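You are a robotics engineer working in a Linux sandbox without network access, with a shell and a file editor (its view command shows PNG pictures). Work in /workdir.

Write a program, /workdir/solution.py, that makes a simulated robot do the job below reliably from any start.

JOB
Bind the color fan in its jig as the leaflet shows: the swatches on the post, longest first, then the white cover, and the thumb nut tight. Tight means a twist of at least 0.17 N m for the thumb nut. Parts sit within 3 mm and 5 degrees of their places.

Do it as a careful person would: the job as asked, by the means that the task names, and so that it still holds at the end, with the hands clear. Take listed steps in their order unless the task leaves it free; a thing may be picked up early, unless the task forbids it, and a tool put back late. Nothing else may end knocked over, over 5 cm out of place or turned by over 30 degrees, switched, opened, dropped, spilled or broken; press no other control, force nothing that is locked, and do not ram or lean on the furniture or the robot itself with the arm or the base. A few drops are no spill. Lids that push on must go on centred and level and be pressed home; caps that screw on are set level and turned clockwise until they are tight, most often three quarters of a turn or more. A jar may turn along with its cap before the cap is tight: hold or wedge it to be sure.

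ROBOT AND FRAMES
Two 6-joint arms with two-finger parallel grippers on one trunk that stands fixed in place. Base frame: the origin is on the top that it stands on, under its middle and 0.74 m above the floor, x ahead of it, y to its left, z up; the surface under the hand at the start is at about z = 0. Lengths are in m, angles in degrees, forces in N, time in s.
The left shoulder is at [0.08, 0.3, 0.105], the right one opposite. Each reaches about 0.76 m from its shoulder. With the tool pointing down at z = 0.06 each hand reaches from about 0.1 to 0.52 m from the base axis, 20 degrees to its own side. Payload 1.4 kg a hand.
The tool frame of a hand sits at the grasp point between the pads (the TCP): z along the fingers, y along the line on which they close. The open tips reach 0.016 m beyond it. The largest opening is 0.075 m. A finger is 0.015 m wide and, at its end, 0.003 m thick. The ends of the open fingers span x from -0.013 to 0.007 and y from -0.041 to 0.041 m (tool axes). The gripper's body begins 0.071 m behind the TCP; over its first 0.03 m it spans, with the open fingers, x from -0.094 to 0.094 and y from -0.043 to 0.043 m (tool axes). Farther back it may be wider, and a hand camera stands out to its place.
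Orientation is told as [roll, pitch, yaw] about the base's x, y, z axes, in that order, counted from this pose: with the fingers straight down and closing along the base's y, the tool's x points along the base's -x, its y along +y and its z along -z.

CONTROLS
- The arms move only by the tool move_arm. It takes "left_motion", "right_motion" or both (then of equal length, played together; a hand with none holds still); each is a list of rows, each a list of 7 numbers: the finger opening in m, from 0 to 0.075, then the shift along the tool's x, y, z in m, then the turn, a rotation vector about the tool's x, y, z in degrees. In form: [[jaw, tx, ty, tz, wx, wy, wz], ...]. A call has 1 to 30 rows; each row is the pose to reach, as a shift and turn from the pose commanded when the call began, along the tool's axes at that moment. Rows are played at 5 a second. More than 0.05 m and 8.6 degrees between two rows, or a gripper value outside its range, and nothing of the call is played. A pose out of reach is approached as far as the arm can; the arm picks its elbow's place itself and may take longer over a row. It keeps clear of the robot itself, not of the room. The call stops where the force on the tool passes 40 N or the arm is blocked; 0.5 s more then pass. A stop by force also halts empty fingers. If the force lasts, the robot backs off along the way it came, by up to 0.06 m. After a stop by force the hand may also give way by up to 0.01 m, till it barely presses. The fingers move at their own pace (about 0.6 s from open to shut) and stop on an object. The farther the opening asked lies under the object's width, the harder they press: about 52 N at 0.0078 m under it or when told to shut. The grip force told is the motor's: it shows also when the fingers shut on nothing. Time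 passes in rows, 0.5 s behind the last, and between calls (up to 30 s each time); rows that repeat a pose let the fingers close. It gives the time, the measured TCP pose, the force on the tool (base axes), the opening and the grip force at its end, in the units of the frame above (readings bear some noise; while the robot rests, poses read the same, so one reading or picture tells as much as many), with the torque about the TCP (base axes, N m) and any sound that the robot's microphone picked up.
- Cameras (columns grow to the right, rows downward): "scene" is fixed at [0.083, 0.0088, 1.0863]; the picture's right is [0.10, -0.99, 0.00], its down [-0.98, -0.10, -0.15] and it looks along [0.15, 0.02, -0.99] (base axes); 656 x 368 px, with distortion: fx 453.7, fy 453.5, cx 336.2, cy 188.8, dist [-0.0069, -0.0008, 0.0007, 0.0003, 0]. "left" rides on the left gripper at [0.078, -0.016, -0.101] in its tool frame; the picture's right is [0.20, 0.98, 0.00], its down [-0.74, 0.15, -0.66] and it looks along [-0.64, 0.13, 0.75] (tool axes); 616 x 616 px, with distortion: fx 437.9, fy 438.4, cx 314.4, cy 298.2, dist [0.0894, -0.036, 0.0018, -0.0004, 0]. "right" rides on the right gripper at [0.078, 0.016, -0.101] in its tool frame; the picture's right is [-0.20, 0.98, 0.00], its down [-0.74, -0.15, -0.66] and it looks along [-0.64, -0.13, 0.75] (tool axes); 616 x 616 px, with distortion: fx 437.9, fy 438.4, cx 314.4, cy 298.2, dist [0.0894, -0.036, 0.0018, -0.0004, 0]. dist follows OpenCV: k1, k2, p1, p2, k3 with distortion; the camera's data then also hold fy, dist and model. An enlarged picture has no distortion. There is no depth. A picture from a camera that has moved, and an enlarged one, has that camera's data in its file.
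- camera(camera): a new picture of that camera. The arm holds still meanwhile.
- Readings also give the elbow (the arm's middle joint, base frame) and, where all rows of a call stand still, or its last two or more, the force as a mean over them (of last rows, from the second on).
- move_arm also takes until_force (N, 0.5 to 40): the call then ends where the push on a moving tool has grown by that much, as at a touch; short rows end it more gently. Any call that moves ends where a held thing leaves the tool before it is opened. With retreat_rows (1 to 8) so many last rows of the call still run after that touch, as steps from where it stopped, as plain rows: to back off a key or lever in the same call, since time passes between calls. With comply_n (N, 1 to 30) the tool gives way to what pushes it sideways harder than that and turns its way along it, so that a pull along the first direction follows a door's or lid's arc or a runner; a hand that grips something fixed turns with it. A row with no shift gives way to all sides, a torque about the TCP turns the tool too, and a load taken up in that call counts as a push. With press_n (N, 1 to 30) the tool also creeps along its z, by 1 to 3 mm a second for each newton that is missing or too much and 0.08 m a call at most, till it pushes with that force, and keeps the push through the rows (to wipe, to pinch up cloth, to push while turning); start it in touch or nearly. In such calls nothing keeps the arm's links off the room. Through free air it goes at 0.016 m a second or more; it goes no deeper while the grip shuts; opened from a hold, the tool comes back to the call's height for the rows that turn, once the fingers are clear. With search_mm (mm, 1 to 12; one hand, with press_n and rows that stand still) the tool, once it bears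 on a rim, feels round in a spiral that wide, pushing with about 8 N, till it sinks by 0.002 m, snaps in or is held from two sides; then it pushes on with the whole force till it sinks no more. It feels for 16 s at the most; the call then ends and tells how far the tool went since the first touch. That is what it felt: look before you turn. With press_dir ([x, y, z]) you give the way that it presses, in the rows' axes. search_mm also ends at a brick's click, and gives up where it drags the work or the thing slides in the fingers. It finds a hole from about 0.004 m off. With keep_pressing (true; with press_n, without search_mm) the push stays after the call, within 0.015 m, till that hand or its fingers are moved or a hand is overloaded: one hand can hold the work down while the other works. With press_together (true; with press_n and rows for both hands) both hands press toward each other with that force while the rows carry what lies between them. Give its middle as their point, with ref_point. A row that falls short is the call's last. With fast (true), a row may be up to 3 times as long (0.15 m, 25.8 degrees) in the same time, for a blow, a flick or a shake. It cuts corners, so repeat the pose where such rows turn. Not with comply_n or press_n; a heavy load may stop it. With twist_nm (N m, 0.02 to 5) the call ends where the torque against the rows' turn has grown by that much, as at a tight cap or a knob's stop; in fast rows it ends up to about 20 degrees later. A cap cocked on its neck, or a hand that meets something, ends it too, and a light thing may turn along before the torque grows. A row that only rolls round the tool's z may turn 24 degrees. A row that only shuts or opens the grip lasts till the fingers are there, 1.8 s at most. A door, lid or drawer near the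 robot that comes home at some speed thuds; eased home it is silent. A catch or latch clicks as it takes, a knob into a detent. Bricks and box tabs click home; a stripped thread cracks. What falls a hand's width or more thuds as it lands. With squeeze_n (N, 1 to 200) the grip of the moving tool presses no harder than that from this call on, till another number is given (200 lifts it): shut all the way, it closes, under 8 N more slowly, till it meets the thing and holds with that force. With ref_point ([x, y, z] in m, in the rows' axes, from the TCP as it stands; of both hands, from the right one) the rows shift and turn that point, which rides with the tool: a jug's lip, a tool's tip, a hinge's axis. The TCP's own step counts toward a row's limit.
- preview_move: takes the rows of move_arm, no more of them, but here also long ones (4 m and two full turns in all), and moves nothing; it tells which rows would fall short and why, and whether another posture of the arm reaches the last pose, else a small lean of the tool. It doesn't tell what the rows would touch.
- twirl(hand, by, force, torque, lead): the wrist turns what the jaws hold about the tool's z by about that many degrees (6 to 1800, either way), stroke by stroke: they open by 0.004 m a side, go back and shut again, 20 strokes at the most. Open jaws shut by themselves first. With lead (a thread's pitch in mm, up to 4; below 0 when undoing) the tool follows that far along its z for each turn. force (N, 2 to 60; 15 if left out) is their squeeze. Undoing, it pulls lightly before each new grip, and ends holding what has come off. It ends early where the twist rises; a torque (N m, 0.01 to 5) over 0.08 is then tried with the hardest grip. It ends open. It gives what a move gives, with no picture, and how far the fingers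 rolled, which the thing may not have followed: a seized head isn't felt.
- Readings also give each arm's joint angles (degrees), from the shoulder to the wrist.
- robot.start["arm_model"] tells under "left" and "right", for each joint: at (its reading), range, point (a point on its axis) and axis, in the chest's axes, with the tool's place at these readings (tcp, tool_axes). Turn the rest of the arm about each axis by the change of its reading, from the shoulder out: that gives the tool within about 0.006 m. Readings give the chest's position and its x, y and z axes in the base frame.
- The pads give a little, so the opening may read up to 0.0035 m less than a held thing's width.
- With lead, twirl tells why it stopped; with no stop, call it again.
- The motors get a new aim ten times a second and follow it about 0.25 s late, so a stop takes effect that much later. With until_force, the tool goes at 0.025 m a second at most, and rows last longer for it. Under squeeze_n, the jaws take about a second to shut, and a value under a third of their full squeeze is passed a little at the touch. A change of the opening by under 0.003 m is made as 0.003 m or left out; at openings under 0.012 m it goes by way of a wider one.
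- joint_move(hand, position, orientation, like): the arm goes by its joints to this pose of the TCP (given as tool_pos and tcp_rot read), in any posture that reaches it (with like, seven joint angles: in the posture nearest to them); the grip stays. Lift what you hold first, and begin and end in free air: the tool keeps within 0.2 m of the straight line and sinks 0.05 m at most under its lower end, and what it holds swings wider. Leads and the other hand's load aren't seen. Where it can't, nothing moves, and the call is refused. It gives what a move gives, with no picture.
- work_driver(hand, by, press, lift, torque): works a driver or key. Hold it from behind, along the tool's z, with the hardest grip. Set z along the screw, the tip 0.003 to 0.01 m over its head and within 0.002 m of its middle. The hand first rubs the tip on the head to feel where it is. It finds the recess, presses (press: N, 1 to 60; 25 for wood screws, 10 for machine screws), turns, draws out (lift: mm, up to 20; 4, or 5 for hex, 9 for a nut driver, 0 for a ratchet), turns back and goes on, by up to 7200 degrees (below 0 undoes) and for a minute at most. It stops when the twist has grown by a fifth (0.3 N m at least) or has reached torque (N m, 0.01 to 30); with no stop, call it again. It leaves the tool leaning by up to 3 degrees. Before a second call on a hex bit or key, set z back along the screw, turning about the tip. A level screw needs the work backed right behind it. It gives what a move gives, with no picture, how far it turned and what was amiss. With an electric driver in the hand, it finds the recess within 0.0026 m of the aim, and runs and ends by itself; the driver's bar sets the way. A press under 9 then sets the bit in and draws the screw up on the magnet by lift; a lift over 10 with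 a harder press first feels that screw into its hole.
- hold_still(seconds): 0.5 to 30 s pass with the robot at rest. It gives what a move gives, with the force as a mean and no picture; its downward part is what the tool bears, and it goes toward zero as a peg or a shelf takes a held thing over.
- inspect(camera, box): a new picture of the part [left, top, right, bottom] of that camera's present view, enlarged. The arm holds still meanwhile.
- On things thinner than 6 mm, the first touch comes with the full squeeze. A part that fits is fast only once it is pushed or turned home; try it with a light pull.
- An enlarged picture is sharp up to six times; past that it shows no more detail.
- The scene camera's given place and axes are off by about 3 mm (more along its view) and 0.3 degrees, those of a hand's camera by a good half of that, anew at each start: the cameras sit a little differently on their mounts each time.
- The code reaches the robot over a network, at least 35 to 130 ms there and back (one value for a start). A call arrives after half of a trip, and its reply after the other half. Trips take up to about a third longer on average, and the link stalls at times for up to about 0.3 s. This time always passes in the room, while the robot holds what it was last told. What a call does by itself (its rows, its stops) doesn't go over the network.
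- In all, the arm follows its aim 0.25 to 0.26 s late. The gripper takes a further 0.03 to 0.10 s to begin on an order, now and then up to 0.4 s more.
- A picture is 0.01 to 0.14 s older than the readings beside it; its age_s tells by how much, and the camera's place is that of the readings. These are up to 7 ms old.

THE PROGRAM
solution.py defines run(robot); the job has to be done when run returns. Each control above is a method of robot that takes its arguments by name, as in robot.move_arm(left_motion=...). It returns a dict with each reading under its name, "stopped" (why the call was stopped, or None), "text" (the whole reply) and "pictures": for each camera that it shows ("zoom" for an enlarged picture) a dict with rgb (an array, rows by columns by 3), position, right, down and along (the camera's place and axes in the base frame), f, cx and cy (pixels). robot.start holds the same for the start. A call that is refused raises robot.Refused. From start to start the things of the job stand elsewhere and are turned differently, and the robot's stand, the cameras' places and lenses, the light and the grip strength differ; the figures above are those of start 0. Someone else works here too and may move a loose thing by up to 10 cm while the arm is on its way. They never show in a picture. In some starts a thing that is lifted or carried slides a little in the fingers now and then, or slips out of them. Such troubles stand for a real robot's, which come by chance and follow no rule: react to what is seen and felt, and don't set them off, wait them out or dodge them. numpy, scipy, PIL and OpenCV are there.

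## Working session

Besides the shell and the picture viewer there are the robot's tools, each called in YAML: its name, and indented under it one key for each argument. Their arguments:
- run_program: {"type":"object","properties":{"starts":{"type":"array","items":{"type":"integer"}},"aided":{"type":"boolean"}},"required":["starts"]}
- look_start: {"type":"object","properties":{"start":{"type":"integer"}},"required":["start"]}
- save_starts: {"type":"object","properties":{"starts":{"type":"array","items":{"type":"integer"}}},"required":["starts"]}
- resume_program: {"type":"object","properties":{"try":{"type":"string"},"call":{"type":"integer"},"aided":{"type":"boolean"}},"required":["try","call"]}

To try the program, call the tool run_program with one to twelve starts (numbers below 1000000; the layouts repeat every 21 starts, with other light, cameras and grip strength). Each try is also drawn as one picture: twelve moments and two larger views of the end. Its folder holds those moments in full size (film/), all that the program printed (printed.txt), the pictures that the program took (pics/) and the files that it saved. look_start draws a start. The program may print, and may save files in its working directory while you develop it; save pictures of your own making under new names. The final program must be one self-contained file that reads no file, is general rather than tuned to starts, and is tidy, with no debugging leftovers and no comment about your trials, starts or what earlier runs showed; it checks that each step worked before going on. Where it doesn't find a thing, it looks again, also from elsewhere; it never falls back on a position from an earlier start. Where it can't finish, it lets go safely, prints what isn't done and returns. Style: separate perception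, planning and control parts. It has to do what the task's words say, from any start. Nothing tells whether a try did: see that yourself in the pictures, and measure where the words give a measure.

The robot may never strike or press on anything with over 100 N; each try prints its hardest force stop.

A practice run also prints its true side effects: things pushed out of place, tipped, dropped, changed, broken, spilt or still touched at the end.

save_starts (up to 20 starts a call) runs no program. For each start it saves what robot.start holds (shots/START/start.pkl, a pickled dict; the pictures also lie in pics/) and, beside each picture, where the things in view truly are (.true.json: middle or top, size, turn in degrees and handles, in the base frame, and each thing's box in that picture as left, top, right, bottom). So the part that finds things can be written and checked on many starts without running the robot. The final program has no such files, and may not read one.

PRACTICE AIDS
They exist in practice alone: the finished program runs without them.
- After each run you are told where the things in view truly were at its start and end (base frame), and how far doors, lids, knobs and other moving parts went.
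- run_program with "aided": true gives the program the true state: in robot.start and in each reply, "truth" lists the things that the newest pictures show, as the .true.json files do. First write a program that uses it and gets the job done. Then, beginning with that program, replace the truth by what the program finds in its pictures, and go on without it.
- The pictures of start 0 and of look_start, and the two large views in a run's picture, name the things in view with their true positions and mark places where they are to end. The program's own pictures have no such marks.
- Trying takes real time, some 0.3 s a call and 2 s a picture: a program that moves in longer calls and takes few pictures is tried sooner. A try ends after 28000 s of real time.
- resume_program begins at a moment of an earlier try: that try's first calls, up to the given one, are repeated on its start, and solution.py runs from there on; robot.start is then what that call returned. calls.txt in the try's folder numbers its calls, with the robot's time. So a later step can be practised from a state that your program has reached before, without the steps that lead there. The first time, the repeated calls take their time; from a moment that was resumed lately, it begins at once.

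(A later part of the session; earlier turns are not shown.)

```bash
cd /workdir; cat dev/p7_job.py
```

```text
# --------------------------------------------------------------------------------------
# Control: the job
# --------------------------------------------------------------------------------------

ATTEMPTS = 4
DABS = 0.0016 * np.array([(0, 0), (0, 0), (1, 0), (-1, 0), (0, 1), (0, -1), (0, 0), (1.8, 0), (-1.8, 0), (0, 0)])
MOST_TURN = 3600    # the nut needs about six turns
SNUG = 0.12         # N m; at this twist the nut has come to bear
TIGHT = 0.24        # N m; the job asks for 0.17


def part_way(seen, wanted, gain):
    """A pose at the wanted height that makes good only a share of the other differences."""
    pose = blend(seen, wanted, gain)
    pose[2, 3] = wanted[2, 3]
    return pose


class Job:
    def __init__(self, robot):
        self.robot = robot
        readings = {name: value for name, value in robot.start.items() if name != "pictures"}
        self.hands = {side: Hand(robot, side, readings) for side in ("left", "right")}
        self.world = Map()
        self.planner = Planner(self.world, {side: hand.arm for side, hand in self.hands.items()})

    # Getting about

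    def travel(self, hand, goal):
        route = self.planner.route(hand.side, hand.angles, goal, hand.spheres(), hand.part)
        if route is None:
            raise Trouble(f"there is no clear way for the {hand.side} arm")
        hand.swing(route)

    def park(self, hand):
        if np.abs(hand.angles - PARKED).max() > 0.1:
            self.travel(hand, PARKED)

    def take_turn(self, side):
        """Give one hand the table."""
        for other in self.hands.values():
            if other.side != side:
                self.park(other)
        return self.hands[side]

    def rise(self, hand):
        """Straight up out of the things, then on to the height of the ways."""
        height = carry(hand.pose, TIP * Z)[2]
        if height < POST_TOP:
            hand.glide(shift(z=0.015) @ hand.pose, 0.004)
        if height < HOVER - 0.008:
            hand.swing([self.planner.hover(hand.side, hand.pose)], 0.01)

    # Finding things

    def scene_pictures(self):
        """The scene camera's view of the table in enlarged pieces, then as a whole."""
        whole = Picture(self.robot.camera(camera="scene")["pictures"]["scene"])
        pictures = [Picture(self.robot.inspect(camera="scene", box=region)["pictures"]["zoom"])
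                    for region in tiles_of(whole)] + [whole]
        for picture in pictures:
            picture.hide([body for hand in self.hands.values() for body in hand.arm.bodies(hand.angles)], 0.008)
        return pictures

    def survey(self, earlier=()):
        for hand in self.hands.values():
            self.park(hand)
        self.world.read_overview(self.scene_pictures() + list(earlier))

    def search(self, found):
        """Look from above, then with each hand's camera, until `found()`."""
        self.survey()
        for side, posture in itertools.product(self.hands, SEARCH_POSTURES):
            if found():
                break
            hand = self.take_turn(side)
            route = self.planner.route(side, hand.angles, posture, hand.spheres())
            if route and self.planner.is_roomy(side, posture, hand.spheres()):
                hand.swing(route)
                self.world.read_picture(hand.look())
        return found()

    def calibrate(self, hand):
        """Learn from a look at the jig how the arm differs from its readings."""
        hand.calibrate_mount()
        self.travel(hand, self.planner.jig_view(hand.side))
        fit = measure_jig(hand.look(), self.world.jig, spread(0.02, 5, 5), self.world.stack,
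                          (0.018, 0.012, *COARSE))
        if fit is None:
            raise Trouble("the jig is not where it was seen")
        hand.learn(fit, self.world.jig)
        hand.calibrated = True

    # Picking up and putting down

    def sight(self, hand, part, grasp):
        """Go over a part and find it. Gives its pose as this hand sees it, or None if it has moved."""
        expected = self.world.loose[part]
        if abs(hand.jaw - opening_for(part)) > 0.001:
            hand.set_jaw(opening_for(part))
        self.travel(hand, self.planner.hover(hand.side, expected @ grasp))
        picture = hand.look()
        fit = self.world.locate(picture, part)
        self.world.read_picture(picture)
        if fit is None:
            if self.world.loose[part] is expected:
                del self.world.loose[part]
            return None
        if part is NUT:
            fit = fit._replace(pose=fit.pose @ turn(Z, yaw_of(inverse(fit.pose) @ expected)))
        if self.world.note_part(part, fit.pose):
            hand.learn(fit, self.world.loose[part], spread((0.02, 0.02, 0.0005), 0.3, 20))
        way, angle = gap_between(expected, self.world.loose[part])
        return self.world.loose[part] if way < 0.015 and angle < 6 else None

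    def follow(self, hand, part, pose):
        """Measure again a part that the hand is coming down on."""
        picture = hand.look()
        fit = measure_part(picture, part, pose, spread(0.003, 1, 1.5), (0.005, *FINE))
        if not is_plain(picture, part, fit):
            raise Trouble(f"the {part.name} is not where it was a moment ago")
        return fit.pose

    def approach(self, hand, part, pose, grasp):
        """Come down until the open fingers are just over their place on a part. Gives the part's pose."""
        hand.glide(pose @ shift(z=0.022) @ grasp)
        pose = self.follow(hand, part, pose)
        hand.nudge(part_way(hand.pose, pose @ shift(z=0.008) @ grasp, 0.8))
        return pose

    def grip(self, hand, part, pose, grasp):
        """From close by, bring the fingers to their place on a part and shut them."""
        for _ in range(5):
            pose = self.follow(hand, part, pose)
            miss = np.abs((inverse(pose) @ (hand.pose - pose @ grasp))[:3, 3])
            if (miss < (0.002, 0.002, 0.0015 if part is NUT else 0.001)).all():
                break
            hand.nudge(part_way(hand.pose, pose @ grasp, 0.8))
        if miss.max() > 0.004:
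            raise Trouble(f"the hand does not get to the {part.name}")
        if abs(depth_of(part, grasp)) < 0.001 and pose[2, 3] < RAIL_TOP / 2:
            hand.nudge(shift(z=-0.0015) @ hand.pose)
        held = inverse(hand.pose) @ pose
        if part is NUT:
            held = held @ turn(Z, -yaw_of(NUT_GRASP @ held))
        hand.set_jaw(0)
        if not hand.holds(part):
            raise Trouble(f"the fingers missed the {part.name}")
        hand.part, hand.held = part, shift(y=-held[1, 3]) @ held

    def check_hold(self, hand, picture, anew=False):
        """See whether the part has slid in the fingers; if so, measure in an enlargement how it lies."""
        part, before = hand.part, hand.pose @ hand.held
        fits = (measure_part(picture, part, before, doubt, reaches)
                for doubt, reaches in ((spread(0.002, 2, 1.5), FINE), (spread(0.008, 8, 4), COARSE)))
        fit = next((fit for fit in fits if is_plain(picture, part, fit)), None)
        if fit is None or not hand.holds(part):
            raise Trouble(f"the {part.name} is not seen in the fingers")
        if anew or has_moved(picture, before, fit.pose):
            middle = (carry(fit.pose, part.height * Z) + carry(hand.pose, TIP * Z)) / 2
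            closer = hand.look(region_round(picture, middle, 210))
            doubt = fit.covariance + spread(0.001, 0.3, 0.3)
            fit = measure_part(closer, part, fit.pose, doubt, (0.0008, 0.0005, 0.0003))
            hand.held = inverse(hand.pose) @ fit.pose

    def set_down(self, hand, spot):
        part = hand.part
        goal = spot @ letting_go(part, inverse(hand.held))
        self.travel(hand, self.planner.hover(hand.side, goal))
        hand.glide(shift(z=0.015) @ goal)
        hand.glide(shift(z=-0.003) @ goal, 0.003)
        hand.glide(hand.pose)
        self.world.loose[part] = spot
        hand.set_jaw(opening_for(part))

    # Work at the post

    def view_jig(self, hand, jig):
        """The jig's pose as a hand that holds a part over it sees it."""
        picture = hand.look()
        self.check_hold(hand, picture)
        hidden = picture.covered_by([carry(inverse(hand.mount) @ hand.held, body_of(hand.part))], 0.001)
        for doubt, reaches in ((spread(0.0015, 0.7, 0.7), FINE), (spread(0.005, 2, 2), COARSE)):
            fit = measure_jig(picture, jig, doubt, self.world.stack, reaches, hidden)
            if fit is not None:
                return fit.pose
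        raise Trouble("the jig is not seen under the hand")

    def thread_on(self, hand):
        """Bring the held part's hole over the post's tip and onto it. Gives the jig's pose as seen there."""
        part, jig = hand.part, self.world.jig
        tip = flat(POST_TOP * Z, self.planner.nut_stroke(hand.side)[0] if part is NUT else 0)

        def toward(offset, gain):
            pose = part_way(hand.pose @ hand.held, jig @ shift(*offset) @ tip, gain)
            return pose @ inverse(hand.held)

        self.travel(hand, self.planner.hover(hand.side, jig @ tip @ inverse(hand.held)))
        for height, gain in ((0.011, 1.0), (0.004, 0.7), (-0.006, 0.6)):
            jig = self.view_jig(hand, jig)
            if not self.planner.suits_post(hand.side, part, hand.held):
                raise Trouble(f"the {part.name} lies badly in the fingers")
            hand.nudge(toward((0, 0, height), gain), 0.003 if height > 0 else 0.002)
        for x, y in DABS:
            if hand.height_over(jig) < entry_of(part):
                return jig
            jig = self.view_jig(hand, jig)
            hand.dab(toward((x, y, -0.006), 0.75), 0.010)
        raise Trouble(f"the {part.name} does not go over the post")

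    def lower(self, hand, jig):
        """Take a swatch down the post, past the step, and let go of it over its seat."""
        def toward(height):
            return part_way(hand.pose @ hand.held, jig @ shift(z=height), 0.6) @ inverse(hand.held)

        part = hand.part
        hand.nudge(toward(POST_STEP - 0.005), 0.002)
        for radius in (0.002, 0.003, 0.002, 0.003):
            if hand.height_over(jig) > POST_STEP - 0.0009:
                hand.dab(toward(POST_STEP - 0.005), 0.008)
            if hand.height_over(jig) > POST_STEP - 0.0009:
                hand.wriggle(toward(POST_STEP - 0.004), radius)
        release = part.seat + max(0.0, depth_of(part, inverse(hand.held)))
        if release + 0.002 < hand.height_over(jig) < POST_STEP - 0.0009:
            hand.nudge(toward(release))
        self.world.loose[part] = hand.pose @ hand.held
        hand.set_jaw(part.width + 0.012)

    def is_seated(self, hand, part, jig):
        picture = hand.look()
        fit = measure_jig(picture, jig, spread(0.003, 1, 1), self.world.stack + [part], (0.005, *FINE))
        if fit is None:
            return False
        seat = fit.pose @ shift(z=part.seat)
        fit = measure_part(picture, part, seat, spread((0.0004, 0.0004, 0.003), 1.5, 2), (0.004, *FINE))
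        way, angle = gap_between(seat, fit.pose)
        return is_plain(picture, part, fit) and way < 0.0045 and angle < 3.5

    def bind(self, hand, jig):
        """Finish with a held part that has the post in its hole."""
        part = hand.part
        if part is NUT:
            self.tighten(hand, jig)
        else:
            self.lower(hand, jig)
        hand.glide(shift(z=ABOVE_POST - carry(hand.pose, TIP * Z)[2]) @ hand.pose)
        if not self.is_seated(hand, part, jig):
            raise Trouble(f"the {part.name} is not seen on its seat")
        self.world.add_to_stack(part)

    def tighten(self, hand, jig):
        """Screw the nut down stroke by stroke until it bears on the cover, then pull it tight."""
        first, angle = self.planner.nut_stroke(hand.side)
        hand.play([hand.aim_anew(hand.pose)])
        for _ in range(MOST_TURN // angle):
            nut = self.world.loose[NUT] = flat((hand.pose @ hand.held)[:3, 3], yaw_of(jig) + first)
            snug = hand.screw(angle, SNUG)
            self.grip(hand, NUT, nut, NUT_GRASP)
            if snug and hand.height_over(jig) < NUT.seat + 0.002 and hand.strain(TIGHT + 0.08) > TIGHT:
                hand.set_jaw(opening_for(NUT))
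                return
        raise Trouble("the thumb nut does not get tight")

    # The order of things

    def try_part(self, part):
        """One go at bringing a part to its seat, or to a better place to take it from."""
        if part not in self.world.loose and not self.search(lambda: part in self.world.loose):
            raise Trouble(f"the {part.name} is not found")
        plan = self.planner.choose(part)
        if plan is None:
            del self.world.loose[part]
            raise Trouble(f"the {part.name} lies where no hand can take it")
        try:
            self.carry_out(plan, part)
        except Trouble:
            self.planner.failures.append((part, plan))
            raise

    def carry_out(self, plan, part):
        hand = self.take_turn(plan.side)
        if not hand.calibrated:
            self.calibrate(hand)
        grasp = plan.grasp.pose
        pose = self.sight(hand, part, grasp)
        if pose is None:
            return
        if not self.world.is_on_post(part, pose):
            self.grip(hand, part, self.approach(hand, part, pose, grasp), grasp)
            self.rise(hand)
            self.check_hold(hand, hand.look(), True)
            if plan.spot is None:
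                self.bind(hand, self.thread_on(hand))
            else:
                self.set_down(hand, plan.spot)
        elif part is not NUT and self.is_seated(hand, part, self.world.jig):
            self.world.add_to_stack(part)
        else:  # it hangs on the post; lifting it could take the whole fan out of the jig
            self.grip(hand, part, self.approach(hand, part, pose, grasp), grasp)
            self.bind(hand, self.view_jig(hand, self.world.jig))
        self.rise(hand)

    def recover(self):
        """After a trouble, end with both hands empty and up."""
        for hand in self.hands.values():
            part = hand.part
            if part is not None:
                pose = hand.pose @ hand.held
                on_post = self.world.is_on_post(part, pose)
                self.world.loose[part] = pose if on_post else flat((*pose[:2, 3], 0), yaw_of(pose))
                if hand.holds(part) and not on_post:
                    self.rise(hand)
                    spot = self.planner.spot_for(hand.side, part, hand.held, pose)
                    self.set_down(hand, self.world.loose[part] if spot is None else spot)
            if hand.jaw == 0:
                hand.set_jaw(opening_for(COVER))
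            self.rise(hand)

    def work(self):
        self.survey(self.scene_pictures())
        if self.world.jig is None and not self.search(lambda: self.world.jig is not None):
            raise Trouble("the jig is not found")
        for part in PARTS:
            for _ in range(ATTEMPTS):
                try:
                    self.try_part(part)
                except Trouble as trouble:
                    print(f"Trying again: {trouble}.")
                    self.recover()
                if part in self.world.stack:
                    break
            else:
                raise Trouble(f"the {part.name} could not be brought to its seat")


def run(robot):
    Job(robot).work()
```

```bash
cd /workdir; cat dev/p6_hand.py
```

```text
# --------------------------------------------------------------------------------------
# Control: one hand
# --------------------------------------------------------------------------------------

PUSH = 0.009  # a command this much deeper makes the soft arm push with about 5 N


class Trouble(Exception):
    """A step did not work out."""


class Hand:
    """Moves one hand in the frame of the map and takes its pictures."""

    def __init__(self, robot, side, readings):
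        self.robot, self.side, self.readings = robot, side, readings
        self.arm = Arm(robot.start["arm_model"][side], np.array(robot.start["chest position"]))
        self.mount = inverse(self.read) @ Picture(robot.start["pictures"][side]).pose
        self.aim = self.read    # the pose last commanded
        self.lead = 0.0         # by how much that lay above the tool, when last in free air
        self.jaw = WIDE_OPEN
        self.part = None        # the part between the fingers
        self.held = None        # its pose in the tool's frame
        self.free_twists = []   # the twists read while the nut ran freely
        self.calibrated = False

    def reading(self, name):
        return self.readings[f"{self.side}_{name}"]

    @property
    def read(self):
        """The tool's pose as the motors tell it."""
        rotation = Rotation.from_euler("xyz", self.reading("tcp_rot"), degrees=True)
        return frame(rotation.as_matrix(), self.reading("tool_pos")) @ FINGERS_DOWN

    @property
    def angles(self):
        return np.radians(np.array(self.reading("joint angles"))[JOINTS])

    @property
    def pose(self):
        """The best estimate of the tool's true pose."""
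        return self.arm.true_pose(self.angles, self.read)

    @property
    def gap(self):
        return self.reading("finger_gap")

    @property
    def twist(self):
        """The torque against a clockwise turn, friction included."""
        return self.reading("wrist_torque")[2]

    def holds(self, part):
        return self.jaw == 0 and abs(self.gap - part.width) < 0.005

    def height_over(self, jig):
        """How high the held part is in the frame of the jig."""
        return (inverse(jig) @ self.pose @ self.held)[2, 3]

    def spheres(self):
        """Spheres that fill the hand and what it holds."""
        if self.part is None:
            return hand_spheres(self.jaw)
        points = carry(self.held, body_of(self.part))
        return np.vstack([hand_spheres(self.gap), np.c_[points, np.full(len(points), 0.002)]])

    def note(self, reply):
        self.readings.update({name: value for name, value in reply.items() if name != "pictures"})
        return reply

    def play(self, poses, **options):
        """Command one pose of the motors' tool after the other. Tells whether a twist has ended that."""
        for first in range(0, len(poses), 30):
            chunk = poses[first:first + 30]
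            steps = [to_step(inverse(self.aim) @ pose) for pose in chunk]
            rows = [[self.jaw, *step[:3].tolist(), *np.degrees(step[3:]).tolist()] for step in steps]
            reply = self.note(self.robot.move_arm(**{f"{self.side}_motion": rows}, **options))
            self.aim = self.read if reply["stopped"] or "out of reach" in reply["text"] else chunk[-1]
            if reply["stopped"] and "twist_nm" in options and "torque grew" in reply["stopped"]:
                return True
            if reply["stopped"]:
                raise Trouble(reply["stopped"])
        return False

    def line_to(self, aim, pace):
        way, angle = gap_between(self.aim, aim)
        count = int(max(way / pace, angle / min(6.0, 400 * pace))) + 1
        return [blend(self.aim, aim, (i + 1) / count) for i in range(count)]

    def step_to(self, goal):
        """The step of the motors' tool that takes the true tool to `goal`."""
        angles, room = self.arm.solve([self.pose, goal])
        if room.min() < -60:
            return inverse(self.pose) @ goal
        here, there = self.arm.chain(angles)[0]
        return inverse(here) @ there

    def glide(self, goal, pace=0.008):
        """Go straight to a true pose, taking off any push that the hand still gives."""
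        self.play(self.line_to(self.read @ self.step_to(goal), pace))

    def nudge(self, goal, pace=0.003):
        """From free air, go a little further to a true pose, keeping the lead that the joints' friction needs."""
        self.lead = (self.aim - self.read)[2, 3]
        self.play(self.line_to(self.aim @ self.step_to(goal), pace))

    def aim_anew(self, goal):
        """The command for a true pose, when the last nudge has been held up on its way down."""
        return shift(z=self.lead - (self.aim - self.read)[2, 3]) @ self.aim @ self.step_to(goal)

    def dab(self, goal, lift):
        """Take the push off what holds the hand up, and come down anew toward a true pose."""
        aim = self.aim_anew(goal)
        self.play([shift(z=lift) @ self.aim] + [shift(z=share * lift) @ aim for share in np.linspace(1, 0, 6)])

    def wriggle(self, goal, radius):
        """Push toward a true pose and stroke to and fro across it, so that a hole finds its way over an edge."""
        aim = self.aim_anew(goal)
        stroke = radius * np.array([0.7, 1, 0.3, -0.7, -1, -0.3])
        self.play([shift(*way * direction) @ aim for direction in circle(1.0, 3) for way in stroke] + [aim])

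    def arc(self, degrees, pace):
        """Commands that turn the held nut clockwise about its upright axis, beginning with the present one."""
        centre = shift(*(self.pose @ self.held)[:3, 3])
        goals = [centre @ turn(Z, -angle) @ inverse(centre) @ self.pose
                 for angle in np.linspace(0, degrees, int(degrees / pace) + 2)]
        poses = self.arm.chain(self.arm.solve(goals)[0])[0]
        return list(self.aim @ inverse(poses[0]) @ poses)

    def screw(self, degrees, twist):
        """One stroke: push on the held nut and turn it, let go, and come back. Tells whether it met the twist."""
        path = self.arc(degrees, 7.5)
        self.play([shift(z=-share * PUSH) @ path[0] for share in (0.5, 1)])
        met = self.play([shift(z=-PUSH) @ aim for aim in path[1:]], twist_nm=twist)
        if met:
            done = np.argmin([gap_between(aim, self.aim)[1] for aim in path])
            path = [shift(z=PUSH / 3) @ aim for aim in path[:done + 1]]
        else:
            self.free_twists.append(self.twist)
            self.play([path[-1]])
        self.set_jaw(opening_for(NUT))
        back = [shift(z=PUSH) @ aim for aim in path[::-2] + path[:1]]
        self.play(back + [blend(back[-1], path[0], 0.5), path[0]], fast=True)
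        return met

    def strain(self, twist):
        """Turn the held nut on in small steps, up to this twist beyond the friction. Gives the twist reached."""
        friction = max(0.08, np.median(self.free_twists)) if len(self.free_twists) > 2 else 0.12
        reached = []
        for aim in self.arc(90, 4)[1:]:
            self.play([shift(z=-PUSH / 2) @ aim] * 3)
            reached.append(self.twist - friction)
            if reached[-1] > twist or reached[-1] < max(reached) - 0.12:  # or the fingers slip
                break
        return max(reached)

    def swing(self, route, pace=0.03):
        """Move through rows of joint angles."""
        path = []
        for start, end in zip([self.angles, *route], route):
            poses = self.arm.chain(np.linspace(start, end, 9))[0]
            way, angle = np.max([gap_between(a, b) for a, b in zip(poses, poses[1:])], 0) * 8
            count = int(max(way / pace, angle / 6.5)) + 1
            path += list(self.arm.chain(np.linspace(start, end, count + 1)[1:])[0])
        self.aim = self.read
        offset = inverse(self.arm.chain(self.angles)[0][0]) @ self.read
        self.play([pose @ offset for pose in path])
        self.aim = self.read
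        if np.abs(self.angles - route[-1]).max() > np.radians(6):
            raise Trouble(f"the {self.side} arm did not get where it was sent")

    def set_jaw(self, opening):
        self.jaw = float(opening)
        if opening:
            self.part = None
        self.play([self.aim] * 3)

    def calibrate_mount(self):
        """Find from the sight of the fingertips where the camera truly sits."""
        reply = self.robot.inspect(camera=self.side, box=[150, 110, 480, 440])
        self.mount = measure_mount(Picture(reply["pictures"]["zoom"]), self.mount, self.gap)

    def learn(self, fit, pose, doubt=0):
        """Refine the arm's model from a fit of a thing whose true pose is known within `doubt`."""
        self.arm.learn(self.angles, self.read, inverse(self.pose) @ fit.pose, pose, fit.covariance + doubt)

    def look(self, region=None):
        """A picture, or an enlarged region of one, placed in the map and with the hand marked as hidden."""
        if region is None:
            picture = Picture(self.robot.camera(camera=self.side)["pictures"][self.side])
        else:
            picture = Picture(self.robot.inspect(camera=self.side, box=region)["pictures"]["zoom"])
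        picture.pose = self.pose @ self.mount
        picture.hidden = picture.covered_by([carry(inverse(self.mount), body)
                                             for body in gripper_bodies(self.gap)], 0.0015)
        return picture
```

```bash
cd /workdir; cat dev/p5_plan.py dev/p4_arm.py
```

```text
# --------------------------------------------------------------------------------------
# Planning: grasps, places and routes
# --------------------------------------------------------------------------------------

Box = namedtuple("Box", "inverse half berth skin")  # berth: the gap that is liked round its rounded skin
Grasp = namedtuple("Grasp", "pose cost")            # the tool's pose in the part's frame
Plan = namedtuple("Plan", "side grasp spot")        # no spot: the part goes onto the post

FOLDED = np.radians([0.0, -12, 112, 78, 90, 0])
PARKED = FOLDED + np.radians([-90, 0, 0, 0, 0, 0])
SEARCH_POSTURES = [np.radians([bearing, -28, 105, 84, 90, roll]) for bearing in (45, 0, -45) for roll in (-90, 0, 90)]
OUTWARD = np.radians(-40)                           # beyond this bearing the room is unknown: swing folded
HOVER = 0.072                                       # the fingertips' height over the table, on the way
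ABOVE_POST = POST_TOP + 0.012
LONGEST_STROKE = 180


def box(pose, xs, ys, zs, berth=0.003, skin=0.0):
    limits = np.array([xs, ys, zs], float)
    return Box(inverse(pose @ shift(*limits.mean(1))), np.ptp(limits, axis=1) / 2, berth, skin)


def part_box(part, pose):
    return box(pose, (-part.back, part.length - part.back), (-part.width / 2, part.width / 2), (0, part.height))


def opening_for(part):
    return part.width + 0.016


def hand_spheres(gap):
    """Rows of x, y, z and radius, in the tool's frame, that fill the hand."""
    rows = [(x, y, -0.084, 0.027) for x in (-0.076, -0.044, -0.012) for y in (-0.03, 0, 0.03)]
    rows += [(-0.044, 0, z, 0.045) for z in (-0.12, -0.16)]
    rows += [(0.085, y, -0.109, 0.028) for y in (-0.016, 0.016)] + [(0.04, 0, -0.115, 0.025)]
    for z in (0.0145, 0.011, 0.006, 0.0, -0.008, -0.018, -0.03, -0.045, -0.06):
        x0, x1, thick = (np.interp(-z, -FINGER[:, 0], FINGER[:, k]) for k in (1, 2, 3))
        for x in np.linspace(x0 + thick / 2, x1 - thick / 2, 4):
            rows += [(x, side * (gap + thick) / 2, z, thick / 2) for side in (-1, 1)]
    return np.array(rows)


def grasp_pose(x, heading, pitch, roll, depth):
    """The tool with its fingertips at x of the part, the lowest of them `depth` under it.

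    With no heading the camera is on the side of the hole; pitch lowers the camera.
    """
    rotation = turn(Z, heading) @ turn(Y, -pitch) @ turn(X, roll) @ FINGERS_DOWN
    lowest = carry(rotation, box_corners(FINGER[0, 1:3], (0,), (0,)))[:, 2].min()
    return shift(x, 0, -depth - lowest) @ rotation @ shift(z=-TIP)


def grasps_of(part, for_post, shallow=False):
    """Ways to hold a part. Those for the post keep the hole in view and the hand nearly upright.

    Shallow ones do not reach under the part. The cover needs them: its seat is just under the post's step.
    """
    if part is NUT:
        leans = [(0, 0)] if for_post else itertools.product((-25, 0, 15, 30, 40, 45), (-14, 0, 14))
        return [Grasp(grasp_pose(0, heading, pitch, roll, -part.foot), abs(pitch) / 20 + abs(roll) / 10)
                for pitch, roll in leans for heading in range(0, 360, 10)]
    pitches = np.arange(-20, 41, 10) if for_post else (-40, -35, *range(-30, 41, 10))
    places = np.arange(0 if for_post else -0.010, 0.056, 0.005)
    depths = (0.0,) if shallow or (for_post and part is COVER) else (0.0025, 0.0)
    grasps = []
    for heading, pitch, roll, x, depth in itertools.product(
            (0, 180), pitches, (0,) if for_post else (-14, 0, 14), places, depths):
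        if depth or not roll:
            cost = (pitch / 25) ** 2 + abs(roll) / 5 + abs(x - (0.035 if heading else 0.015)) / 0.04
            grasps.append(Grasp(grasp_pose(x, heading, pitch, roll, depth), cost + (not depth)))
    return grasps


NUT_GRASP = grasp_pose(0, 0, 0, 0, -NUT.foot)


def depth_of(part, grasp):
    """How far the fingertips reach under a part that is held in this pose."""
    tips = box_corners(FINGER[0, 1:3], (-part.width / 2, part.width / 2), (TIP,))
    return -carry(grasp, tips)[:, 2].min()


def letting_go(part, grasp):
    """The tool's pose over a part's place with the fingertips just clear of what lies below."""
    return shift(z=max(0.0, depth_of(part, grasp) + 0.0005)) @ grasp


def distances(points, obstacle):
    """Signed distances from points to a box."""
    beyond = np.abs(carry(obstacle.inverse, points)) - obstacle.half
    return np.linalg.norm(np.maximum(beyond, 0), axis=-1) + np.minimum(beyond.max(-1), 0) - obstacle.skin


class Planner:
    """Chooses grasps and routes that keep the arms off the things on the map."""

    def __init__(self, world, arms):
        self.world, self.arms = world, arms
        self.failures = []  # parts with the plans that did not work out

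    def obstacles(self, side, without=None):
        world, origin = self.world, np.eye(4)
        boxes = [box(origin, (-2, 2), (-2, 2), (-1, 0)), box(origin, (-0.06, 0.06), (-0.06, 0.06), (0, 1))]
        for name, arm in self.arms.items():
            radius, top = (0.05, SHOULDER_HEIGHT) if name == side else (0.125, 0.4)
            boxes.append(box(shift(*arm.base), (0, 0), (0, 0), (0, top), skin=radius))
        if world.leaflet is not None:
            board = world.leaflet @ turn(Y, np.degrees(np.arctan2(*LEAFLET_TOP)))
            half = LEAFLET_WIDTH / 2
            boxes.append(box(board, (0, 0.1), (-half, half), (0, np.hypot(*LEAFLET_TOP)), 0.025))
        if world.jig is not None:
            rim = POCKET_Y + 0.007
            boxes += [box(world.jig, PLATE_X, (-PLATE_Y, PLATE_Y), (0, PLATE_TOP)),
                      box(world.jig, np.add(POCKET_X, (-0.007, 0.007)), (-rim, rim), (0, SWATCHES[0].seat))]
            boxes += [box(world.jig @ shift(*at), (-radius, radius), (-radius, radius), (0, top))
                      for at, radius, top in [(0 * Z, POST_RADIUS, POST_TOP)]
                      + [(pin, PIN_RADIUS, PIN_TOP) for pin in PINS]]
            boxes += [part_box(part, world.jig @ shift(z=part.seat)) for part in world.stack]
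        for part, pose in world.rests.items():
            for x in part.length / 2 - part.back + np.array([-RAIL_OFFSET, RAIL_OFFSET]):
                boxes.append(box(pose, (x - RAIL_WIDTH / 2, x + RAIL_WIDTH / 2), (-0.036, 0.036), (-RAIL_TOP, 0)))
        return boxes + [part_box(part, pose) for part, pose in world.loose.items() if part is not without]

    def clearances(self, side, angles, spheres, boxes):
        """The gap between the arm and each box, for each row of joint angles."""
        tools, joints = self.arms[side].posture(angles)
        shares = np.linspace(0, 1, 5)[:, None]
        forearm = joints[:, None, 2] * (1 - shares) + joints[:, None, 3] * shares
        hand = spheres[:, :3] @ tools[:, :3, :3].transpose(0, 2, 1) + tools[:, None, :3, 3]
        centres = np.concatenate([hand, forearm, joints[:, 4:5]], 1)
        radii = np.r_[spheres[:, 3], np.full(6, 0.05)]
        return np.array([(distances(centres, obstacle) - radii).min(1) for obstacle in boxes]).T

    def costs(self, side, part, tools, rise=0.015):
        """How awkward it is to work at each tool pose and to rise from it; infinite where it can't be."""
        arm = self.arms[side]
        angles, room = arm.solve(tools)
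        room = np.minimum(room, arm.solve(shift(z=rise) @ tools)[1])
        costs = np.full(len(tools), np.inf)
        leeway = arm.leeway(angles)
        reached = (room > 3.5) & (leeway > 0.003)
        if reached.any():
            boxes = self.obstacles(side, part)
            spheres = np.vstack([hand_spheres(part.width), hand_spheres(opening_for(part))])
            gaps = self.clearances(side, angles[reached], spheres, boxes)
            berths = np.array([obstacle.berth for obstacle in boxes])
            crowding = 250 * np.clip(berths - gaps, 0, None).sum(1) \
                + np.clip(3 - room[reached] / 4, 0, None) + 200 * np.clip(0.018 - leeway[reached], 0, None)
            costs[reached] = np.where(gaps.min(1) > -0.001, crowding, np.inf)
        return costs

    def costs_at_post(self, side, part, grasps):
        costs = np.array([grasp.cost for grasp in grasps])
        if part is NUT:
            first, angle = self.nut_stroke(side)
            nut = self.world.loose[NUT]
            if self.world.is_on_post(NUT, nut):
                start = self.world.jig @ turn(Z, first) @ NUT_GRASP
                costs = costs + [gap_between(start, nut @ grasp.pose)[1] / 10 for grasp in grasps]
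            return costs + (LONGEST_STROKE / angle if angle >= 60 else np.inf)
        seats = np.array([self.world.jig @ shift(z=part.seat) @ letting_go(part, g.pose) for g in grasps])
        return costs + self.costs(side, part, seats, ABOVE_POST - part.seat)

    def distrust(self, side, part, grasps):
        """Further costs for grasps that are like those that have failed."""
        poses = np.array([grasp.pose for grasp in grasps])
        costs = np.zeros(len(poses))
        for failed_part, plan in self.failures:
            if failed_part is part and plan.side == side:
                unlike = (poses - plan.grasp.pose) / (0.4, 0.4, 0.4, 0.02)
                costs += np.exp(-0.5 * np.sum(unlike ** 2, (1, 2)))
        return costs

    def choose(self, part):
        """The best way to bring a part to the post: at once, or by way of a spot on the table."""
        pose = self.world.loose[part]
        grasps = grasps_of(part, True, self.world.is_on_post(part, pose))
        at_post = {side: self.costs_at_post(side, part, grasps) + self.distrust(side, part, grasps)
                   for side in self.arms}
        cost, side, grasp = self.cheapest(part, pose, grasps, at_post)
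        if np.isfinite(cost):
            return Plan(side, grasp, None)
        fetches = grasps_of(part, False)
        tools = pose @ np.array([grasp.pose for grasp in fetches])
        at_start = {side: self.costs(side, part, tools) + self.distrust(side, part, fetches)
                    + [grasp.cost for grasp in fetches] for side in self.arms}
        plans = []
        for spot in self.free_spots(part):
            onward = self.cheapest(part, spot, grasps, at_post)[0]
            if np.isfinite(onward):
                cost, side, grasp = self.cheapest(part, spot, fetches, at_start, setting_down=True)
                if np.isfinite(cost):
                    plans.append((cost + onward + 3 * gap_between(pose, spot)[0], Plan(side, grasp, spot)))
                    if len(plans) >= 12:
                        break
        return min(plans, key=lambda plan: plan[0])[1] if plans else None

    def cheapest(self, part, pose, grasps, other_costs, setting_down=False):
        """The hand and grasp with the least cost at `pose` and at the other end of the way."""
        best = (np.inf, None, None)
        for side, others in other_costs.items():
            usable = [i for i in np.argsort(others)[:120] if np.isfinite(others[i])]
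            if usable:
                tools = [letting_go(part, grasps[i].pose) if setting_down else grasps[i].pose for i in usable]
                costs = others[usable] + self.costs(side, part, pose @ np.array(tools))
                if costs.min() < best[0]:
                    best = (costs.min(), side, grasps[usable[costs.argmin()]])
        return best

    def free_spots(self, part):
        """Poses on the bare table between the things, those near the jig and in line with it first."""
        world = self.world
        known = [arm.base for arm in self.arms.values()] + [world.jig[:3, 3]]
        known += [pose[:3, 3] for pose in world.rests.values()]
        if world.leaflet is not None:
            known += list(carry(world.leaflet, leaflet_body()))
        hull = cv2.convexHull(np.array(known, np.float32)[:, :2].copy())
        boxes = [obstacle for side in self.arms for obstacle in self.obstacles(side, part)[1:]]
        rim = rim_of(part, 0.012)[0]
        yaws = yaw_of(world.loose[part] if part is NUT else world.jig) + np.arange(-90, 91, 30)
        spots = np.array([flat((x, y, 0), yaw) for x in np.arange(0.14, 0.6, 0.03)
                          for y in np.arange(-0.6, 0.6, 0.03) for yaw in yaws])
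        outlines = rim @ spots[:, :3, :3].transpose(0, 2, 1) + spots[:, None, :3, 3] + 0.002 * Z
        free = np.min([distances(outlines, obstacle).min(1) for obstacle in boxes], 0) > 0.025
        spots = [spot for spot, outline in zip(spots[free], outlines[free])
                 if all(cv2.pointPolygonTest(hull, point[:2].tolist(), False) > 0 for point in outline[::3])]
        return sorted(spots, key=lambda spot: gap_between(spot, world.jig)[0] + gap_between(spot, world.jig)[1] / 900)

    def suits_post(self, side, part, held):
        """Whether a part can go onto the post as it now lies in the fingers."""
        grasp = inverse(held)
        if part is NUT:
            return lean_of(grasp @ FINGERS_DOWN) < 12
        return depth_of(part, grasp) < 0.009 and np.isfinite(self.costs_at_post(side, part, [Grasp(grasp, 0)])[0])

    def spot_for(self, side, part, held, near):
        """The free spot nearest to a pose on which a hand can set down what it holds; None if there is none."""
        spots = sorted(self.free_spots(part), key=lambda spot: gap_between(spot, near)[0])
        costs = self.costs(side, part, np.array(spots) @ letting_go(part, inverse(held))) if spots else []
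        return next((spot for spot, cost in zip(spots, costs) if cost < 2), None)

    def jig_view(self, side):
        """Joint angles from which a hand's camera has the post and an end of the jig in view."""
        grasps = grasps_of(COVER, True)
        grasp = grasps[self.costs_at_post(side, COVER, grasps).argmin()]
        return self.hover(side, self.world.jig @ shift(z=POST_TOP) @ grasp.pose, HOVER + 0.02)

    def nut_stroke(self, side):
        """The longest clockwise stroke of a hand at the nut on the post: its first heading and its angle."""
        headings = np.arange(360, 0, -10)
        tools = np.array([self.world.jig @ flat(NUT.seat * Z, heading) @ NUT_GRASP for heading in headings])
        free = np.tile(self.costs(side, NUT, tools, ABOVE_POST - NUT.seat) < 1.5, 2)
        counts = [np.argmin(free[first:]) for first in range(len(headings))]
        angle = 10 * (max(counts) - 1)
        spare = max(0, angle - LONGEST_STROKE)
        return headings[np.argmax(counts)] - spare / 2, angle - spare

    def is_roomy(self, side, angles, spheres):
        return self.clearances(side, angles, spheres, self.obstacles(side)).min() > 0.03

    def hover(self, side, tool, height=HOVER):
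        """Joint angles over a tool pose; what is out of reach straight up is made up by the shoulder."""
        arm = self.arms[side]
        rise = max(height - carry(tool, TIP * Z)[2], 0.01)
        shares = np.linspace(1, 0, 6)
        angles, room = arm.solve([shift(z=share * rise) @ tool for share in shares])
        best = np.argmax(np.minimum(room, 2) + 1e-3 * shares)
        angles[best, 1] -= (1 - shares[best]) * rise / np.hypot(*(tool[:2, 3] - arm.base[:2]))
        return angles[best]

    def route(self, side, start, goal, spheres, without=None):
        """Joint angles to pass through: the straight way if it is clear, else a higher one. None if none is."""
        def raised(angles, degrees):
            return angles - np.radians([0, degrees, 0, 0, 0, 0])

        def folded(angles, degrees):
            return raised(np.r_[angles[0], FOLDED[1:5], angles[5]], degrees)

        boxes = self.obstacles(side, without)
        needed = np.minimum(self.clearances(side, [start, goal], spheres, boxes).min(0) - 0.002, 0.02)
        vias = ((raised, 5), (raised, 12), (folded, 0), (raised, 25), (folded, 20))
        outward = min(start[0], goal[0]) < OUTWARD
        routes = [[via(start, degrees), via(goal, degrees), goal] for via, degrees in vias if via is folded or not outward]
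        routes = routes if outward else [[goal]] + routes
        for route in routes:
            path = np.vstack([np.linspace(a, b, int(np.abs(b - a).max() / 0.03) + 2)
                              for a, b in zip([start, *route], route)])
            if (self.clearances(side, path, spheres, boxes) > needed).all():
                return route
        return None


# --------------------------------------------------------------------------------------
# Planning: the arm
# --------------------------------------------------------------------------------------

JOINTS = [0, 1, 3, 4, 5, 6]

# The robot keeps the axis of an arm's base out of these spheres round the hand: x, y, z, radius.
GUARD = np.array([(-0.020, 0, -0.055, 0.128), (0.060, 0, -0.040, 0.099)]
                 + [(x, y, z, 0.101) for x, z in ((-0.045, -0.07), (-0.04, -0.11)) for y in (-0.03, 0.03)]
                 + [(-0.010, y, -0.050, 0.096) for y in (-0.03, 0.03)])
SHOULDER_HEIGHT = 0.105


class Arm:
    """Kinematics of one arm, and a running estimate of how it differs from its readings.

    `errors` holds six joint offsets (radians), two factors for the sag under the arm's own
    weight, and the shift of the arm's base against the frame in which the things are mapped.
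    """

    def __init__(self, model, chest):
        self.reference = np.radians(np.array(model["at"])[JOINTS])
        self.limits = np.radians(np.array(model["range"])[JOINTS])
        self.limits[2, 0] = np.radians(22)  # the arm is stretched out just under this angle
        self.points = np.array(model["point"])[JOINTS] + chest
        self.axes = unit(np.array(model["axis"])[JOINTS])
        self.tool = frame(Rotation.from_matrix(np.array(model["tool_axes"]).T).as_matrix(),
                          np.array(model["tcp"]) + chest)
        self.base = self.points[0] * [1, 1, 0]
        self.errors = np.r_[np.radians([0, -0.8, 0, -0.8, 0, 0, 0.1, 0.5]), 0, 0, 0]
        self.doubt = np.diag(np.r_[np.radians([1, 1, 1.2, 2, 2.5, 3, 0.05, 0.3]),
                                   0.007, 0.007, 0.002] ** 2)

    def chain(self, angles):
        """Tool poses, joint points and joint axes for rows of joint angles."""
        angles = np.atleast_2d(angles)
        pose = np.tile(np.eye(4), (len(angles), 1, 1))
        points, axes = np.zeros((2, len(angles), 6, 3))
        for j, (point, axis) in enumerate(zip(self.points, self.axes)):
            axes[:, j] = pose[:, :3, :3] @ axis
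            points[:, j] = pose[:, :3, :3] @ point + pose[:, :3, 3]
            joint = np.tile(np.eye(4), (len(angles), 1, 1))
            turned = np.outer(angles[:, j] - self.reference[j], axis)
            joint[:, :3, :3] = Rotation.from_rotvec(turned).as_matrix()
            joint[:, :3, 3] = point - joint[:, :3, :3] @ point
            pose = pose @ joint
        return pose @ self.tool, points, axes

    def bend(self, angles, errors):
        """By how much the links are turned further than the motors read."""
        tool, points, axes = self.chain(angles)
        gripper = tool[:, :3, 3] - 0.11 * tool[:, :3, 2]
        hand = [(4.4, points[:, 4]), (8.8, gripper)]
        links = [(11.8, points[:, 1:3].mean(1)), (9.8, points[:, 2:4].mean(1))]
        bend = np.tile(errors[:6], (len(tool), 1))
        for j, factor, weights in ((1, errors[6], links + hand), (3, errors[7], hand)):
            torque = sum(np.cross(at - points[:, j], -newtons * Z) for newtons, at in weights)
            bend[:, j] += factor * np.sum(torque * axes[:, j], 1)
        return bend

    def posture(self, angles, errors=None):
        """True tool poses and joint points for rows of motor angles."""
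        errors = self.errors if errors is None else errors
        tool, points, _ = self.chain(np.atleast_2d(angles) + self.bend(angles, errors))
        return shift(*errors[8:]) @ tool, points + errors[8:]

    def true_pose(self, angles, read, errors=None):
        return self.posture(angles, errors)[0][0] @ inverse(self.chain(angles)[0][0]) @ read

    def bodies(self, angles):
        """Convex bodies, in the map's frame, that cover the arm."""
        tool, points = self.posture(angles)
        cube = 0.042 * box_corners((-1, 1), (-1, 1), (-1, 1))
        links = [np.vstack([a + cube, b + cube]) for a, b in zip(points[0], points[0, 1:])]
        hand = [box_corners((-0.10, 0.012), (-0.07, 0.07), (-0.17, TIP)),
                box_corners((0, 0.105), (-0.035, 0.035), (-0.13, -0.09))]
        return links + [carry(tool[0], body) for body in hand]

    def solve(self, poses):
        """Motor angles for true tool poses, and the room to the nearest joint limit in degrees."""
        goals = shift(*-self.errors[8:]) @ np.array(poses).reshape(-1, 4, 4)
        angles = self.first_guess(goals)
        for _ in range(14):
            tool, points, axes = self.chain(angles)
            twist = Rotation.from_matrix(goals[:, :3, :3] @ tool[:, :3, :3].transpose(0, 2, 1))
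            miss = np.c_[goals[:, :3, 3] - tool[:, :3, 3], 0.2 * twist.as_rotvec()]
            rates = np.concatenate([np.cross(axes, tool[:, None, :3, 3] - points), 0.2 * axes], 2)
            step = np.linalg.solve(rates @ rates.transpose(0, 2, 1) + 1e-5 * np.eye(6),
                                   rates @ miss[..., None])[..., 0]
            angles += step * 0.5 / np.maximum(np.abs(step).max(1, keepdims=True), 0.5)
        angles[:, 5] = np.radians(wrap(np.degrees(angles[:, 5])))
        angles -= self.bend(angles, self.errors)
        room = np.degrees(np.minimum(angles - self.limits[:, 0], self.limits[:, 1] - angles).min(1))
        return angles, np.where(np.linalg.norm(miss, axis=1) < 3e-4, room, -90.0)

    def leeway(self, angles):
        """For rows of motor angles, how far the hand is from where the robot would stop it short of the base."""
        tools = self.chain(angles)[0]
        centres = GUARD[:, :3] @ tools[:, :3, :3].transpose(0, 2, 1) + tools[:, None, :3, 3] - self.base
        centres[..., 2] = np.maximum(centres[..., 2] - SHOULDER_HEIGHT, 0)
        return (np.linalg.norm(centres, axis=2) - GUARD[:, 3]).min(1)

    def first_guess(self, goals):
        wrist = goals[:, :3, 3] - 0.166 * goals[:, :3, 2] - self.base
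        bearing = np.arctan2(wrist[:, 1], wrist[:, 0])
        roll = np.arctan2(-goals[:, 1, 0], -goals[:, 0, 0]) - bearing
        angles = np.tile(np.radians([0.0, 20, 85, 65, 90, 0]), (len(goals), 1))
        angles[:, 0] = bearing * np.sign(self.axes[0, 2])
        angles[:, 5] = np.radians(wrap(np.degrees(roll))) * -np.sign(self.axes[0, 2])
        return angles

    def learn(self, angles, read, thing_in_tool, thing, covariance):
        """Refine `errors` from the sight of a thing whose pose is known within `covariance`."""
        def miss(errors):
            return to_step(inverse(thing) @ self.true_pose(angles, read, errors) @ thing_in_tool)

        now = miss(self.errors)
        slopes = np.array([miss(self.errors + 1e-5 * s) - now for s in np.eye(11)]).T / 1e-5
        total = slopes @ self.doubt @ slopes.T + covariance + spread(0.0012, 0.35, 0.35)
        if now @ np.linalg.solve(total, now) > 60:
            return
        gain = self.doubt @ slopes.T @ np.linalg.inv(total)
        self.errors = self.errors - gain @ now
        self.doubt = self.doubt - gain @ slopes @ self.doubt
```

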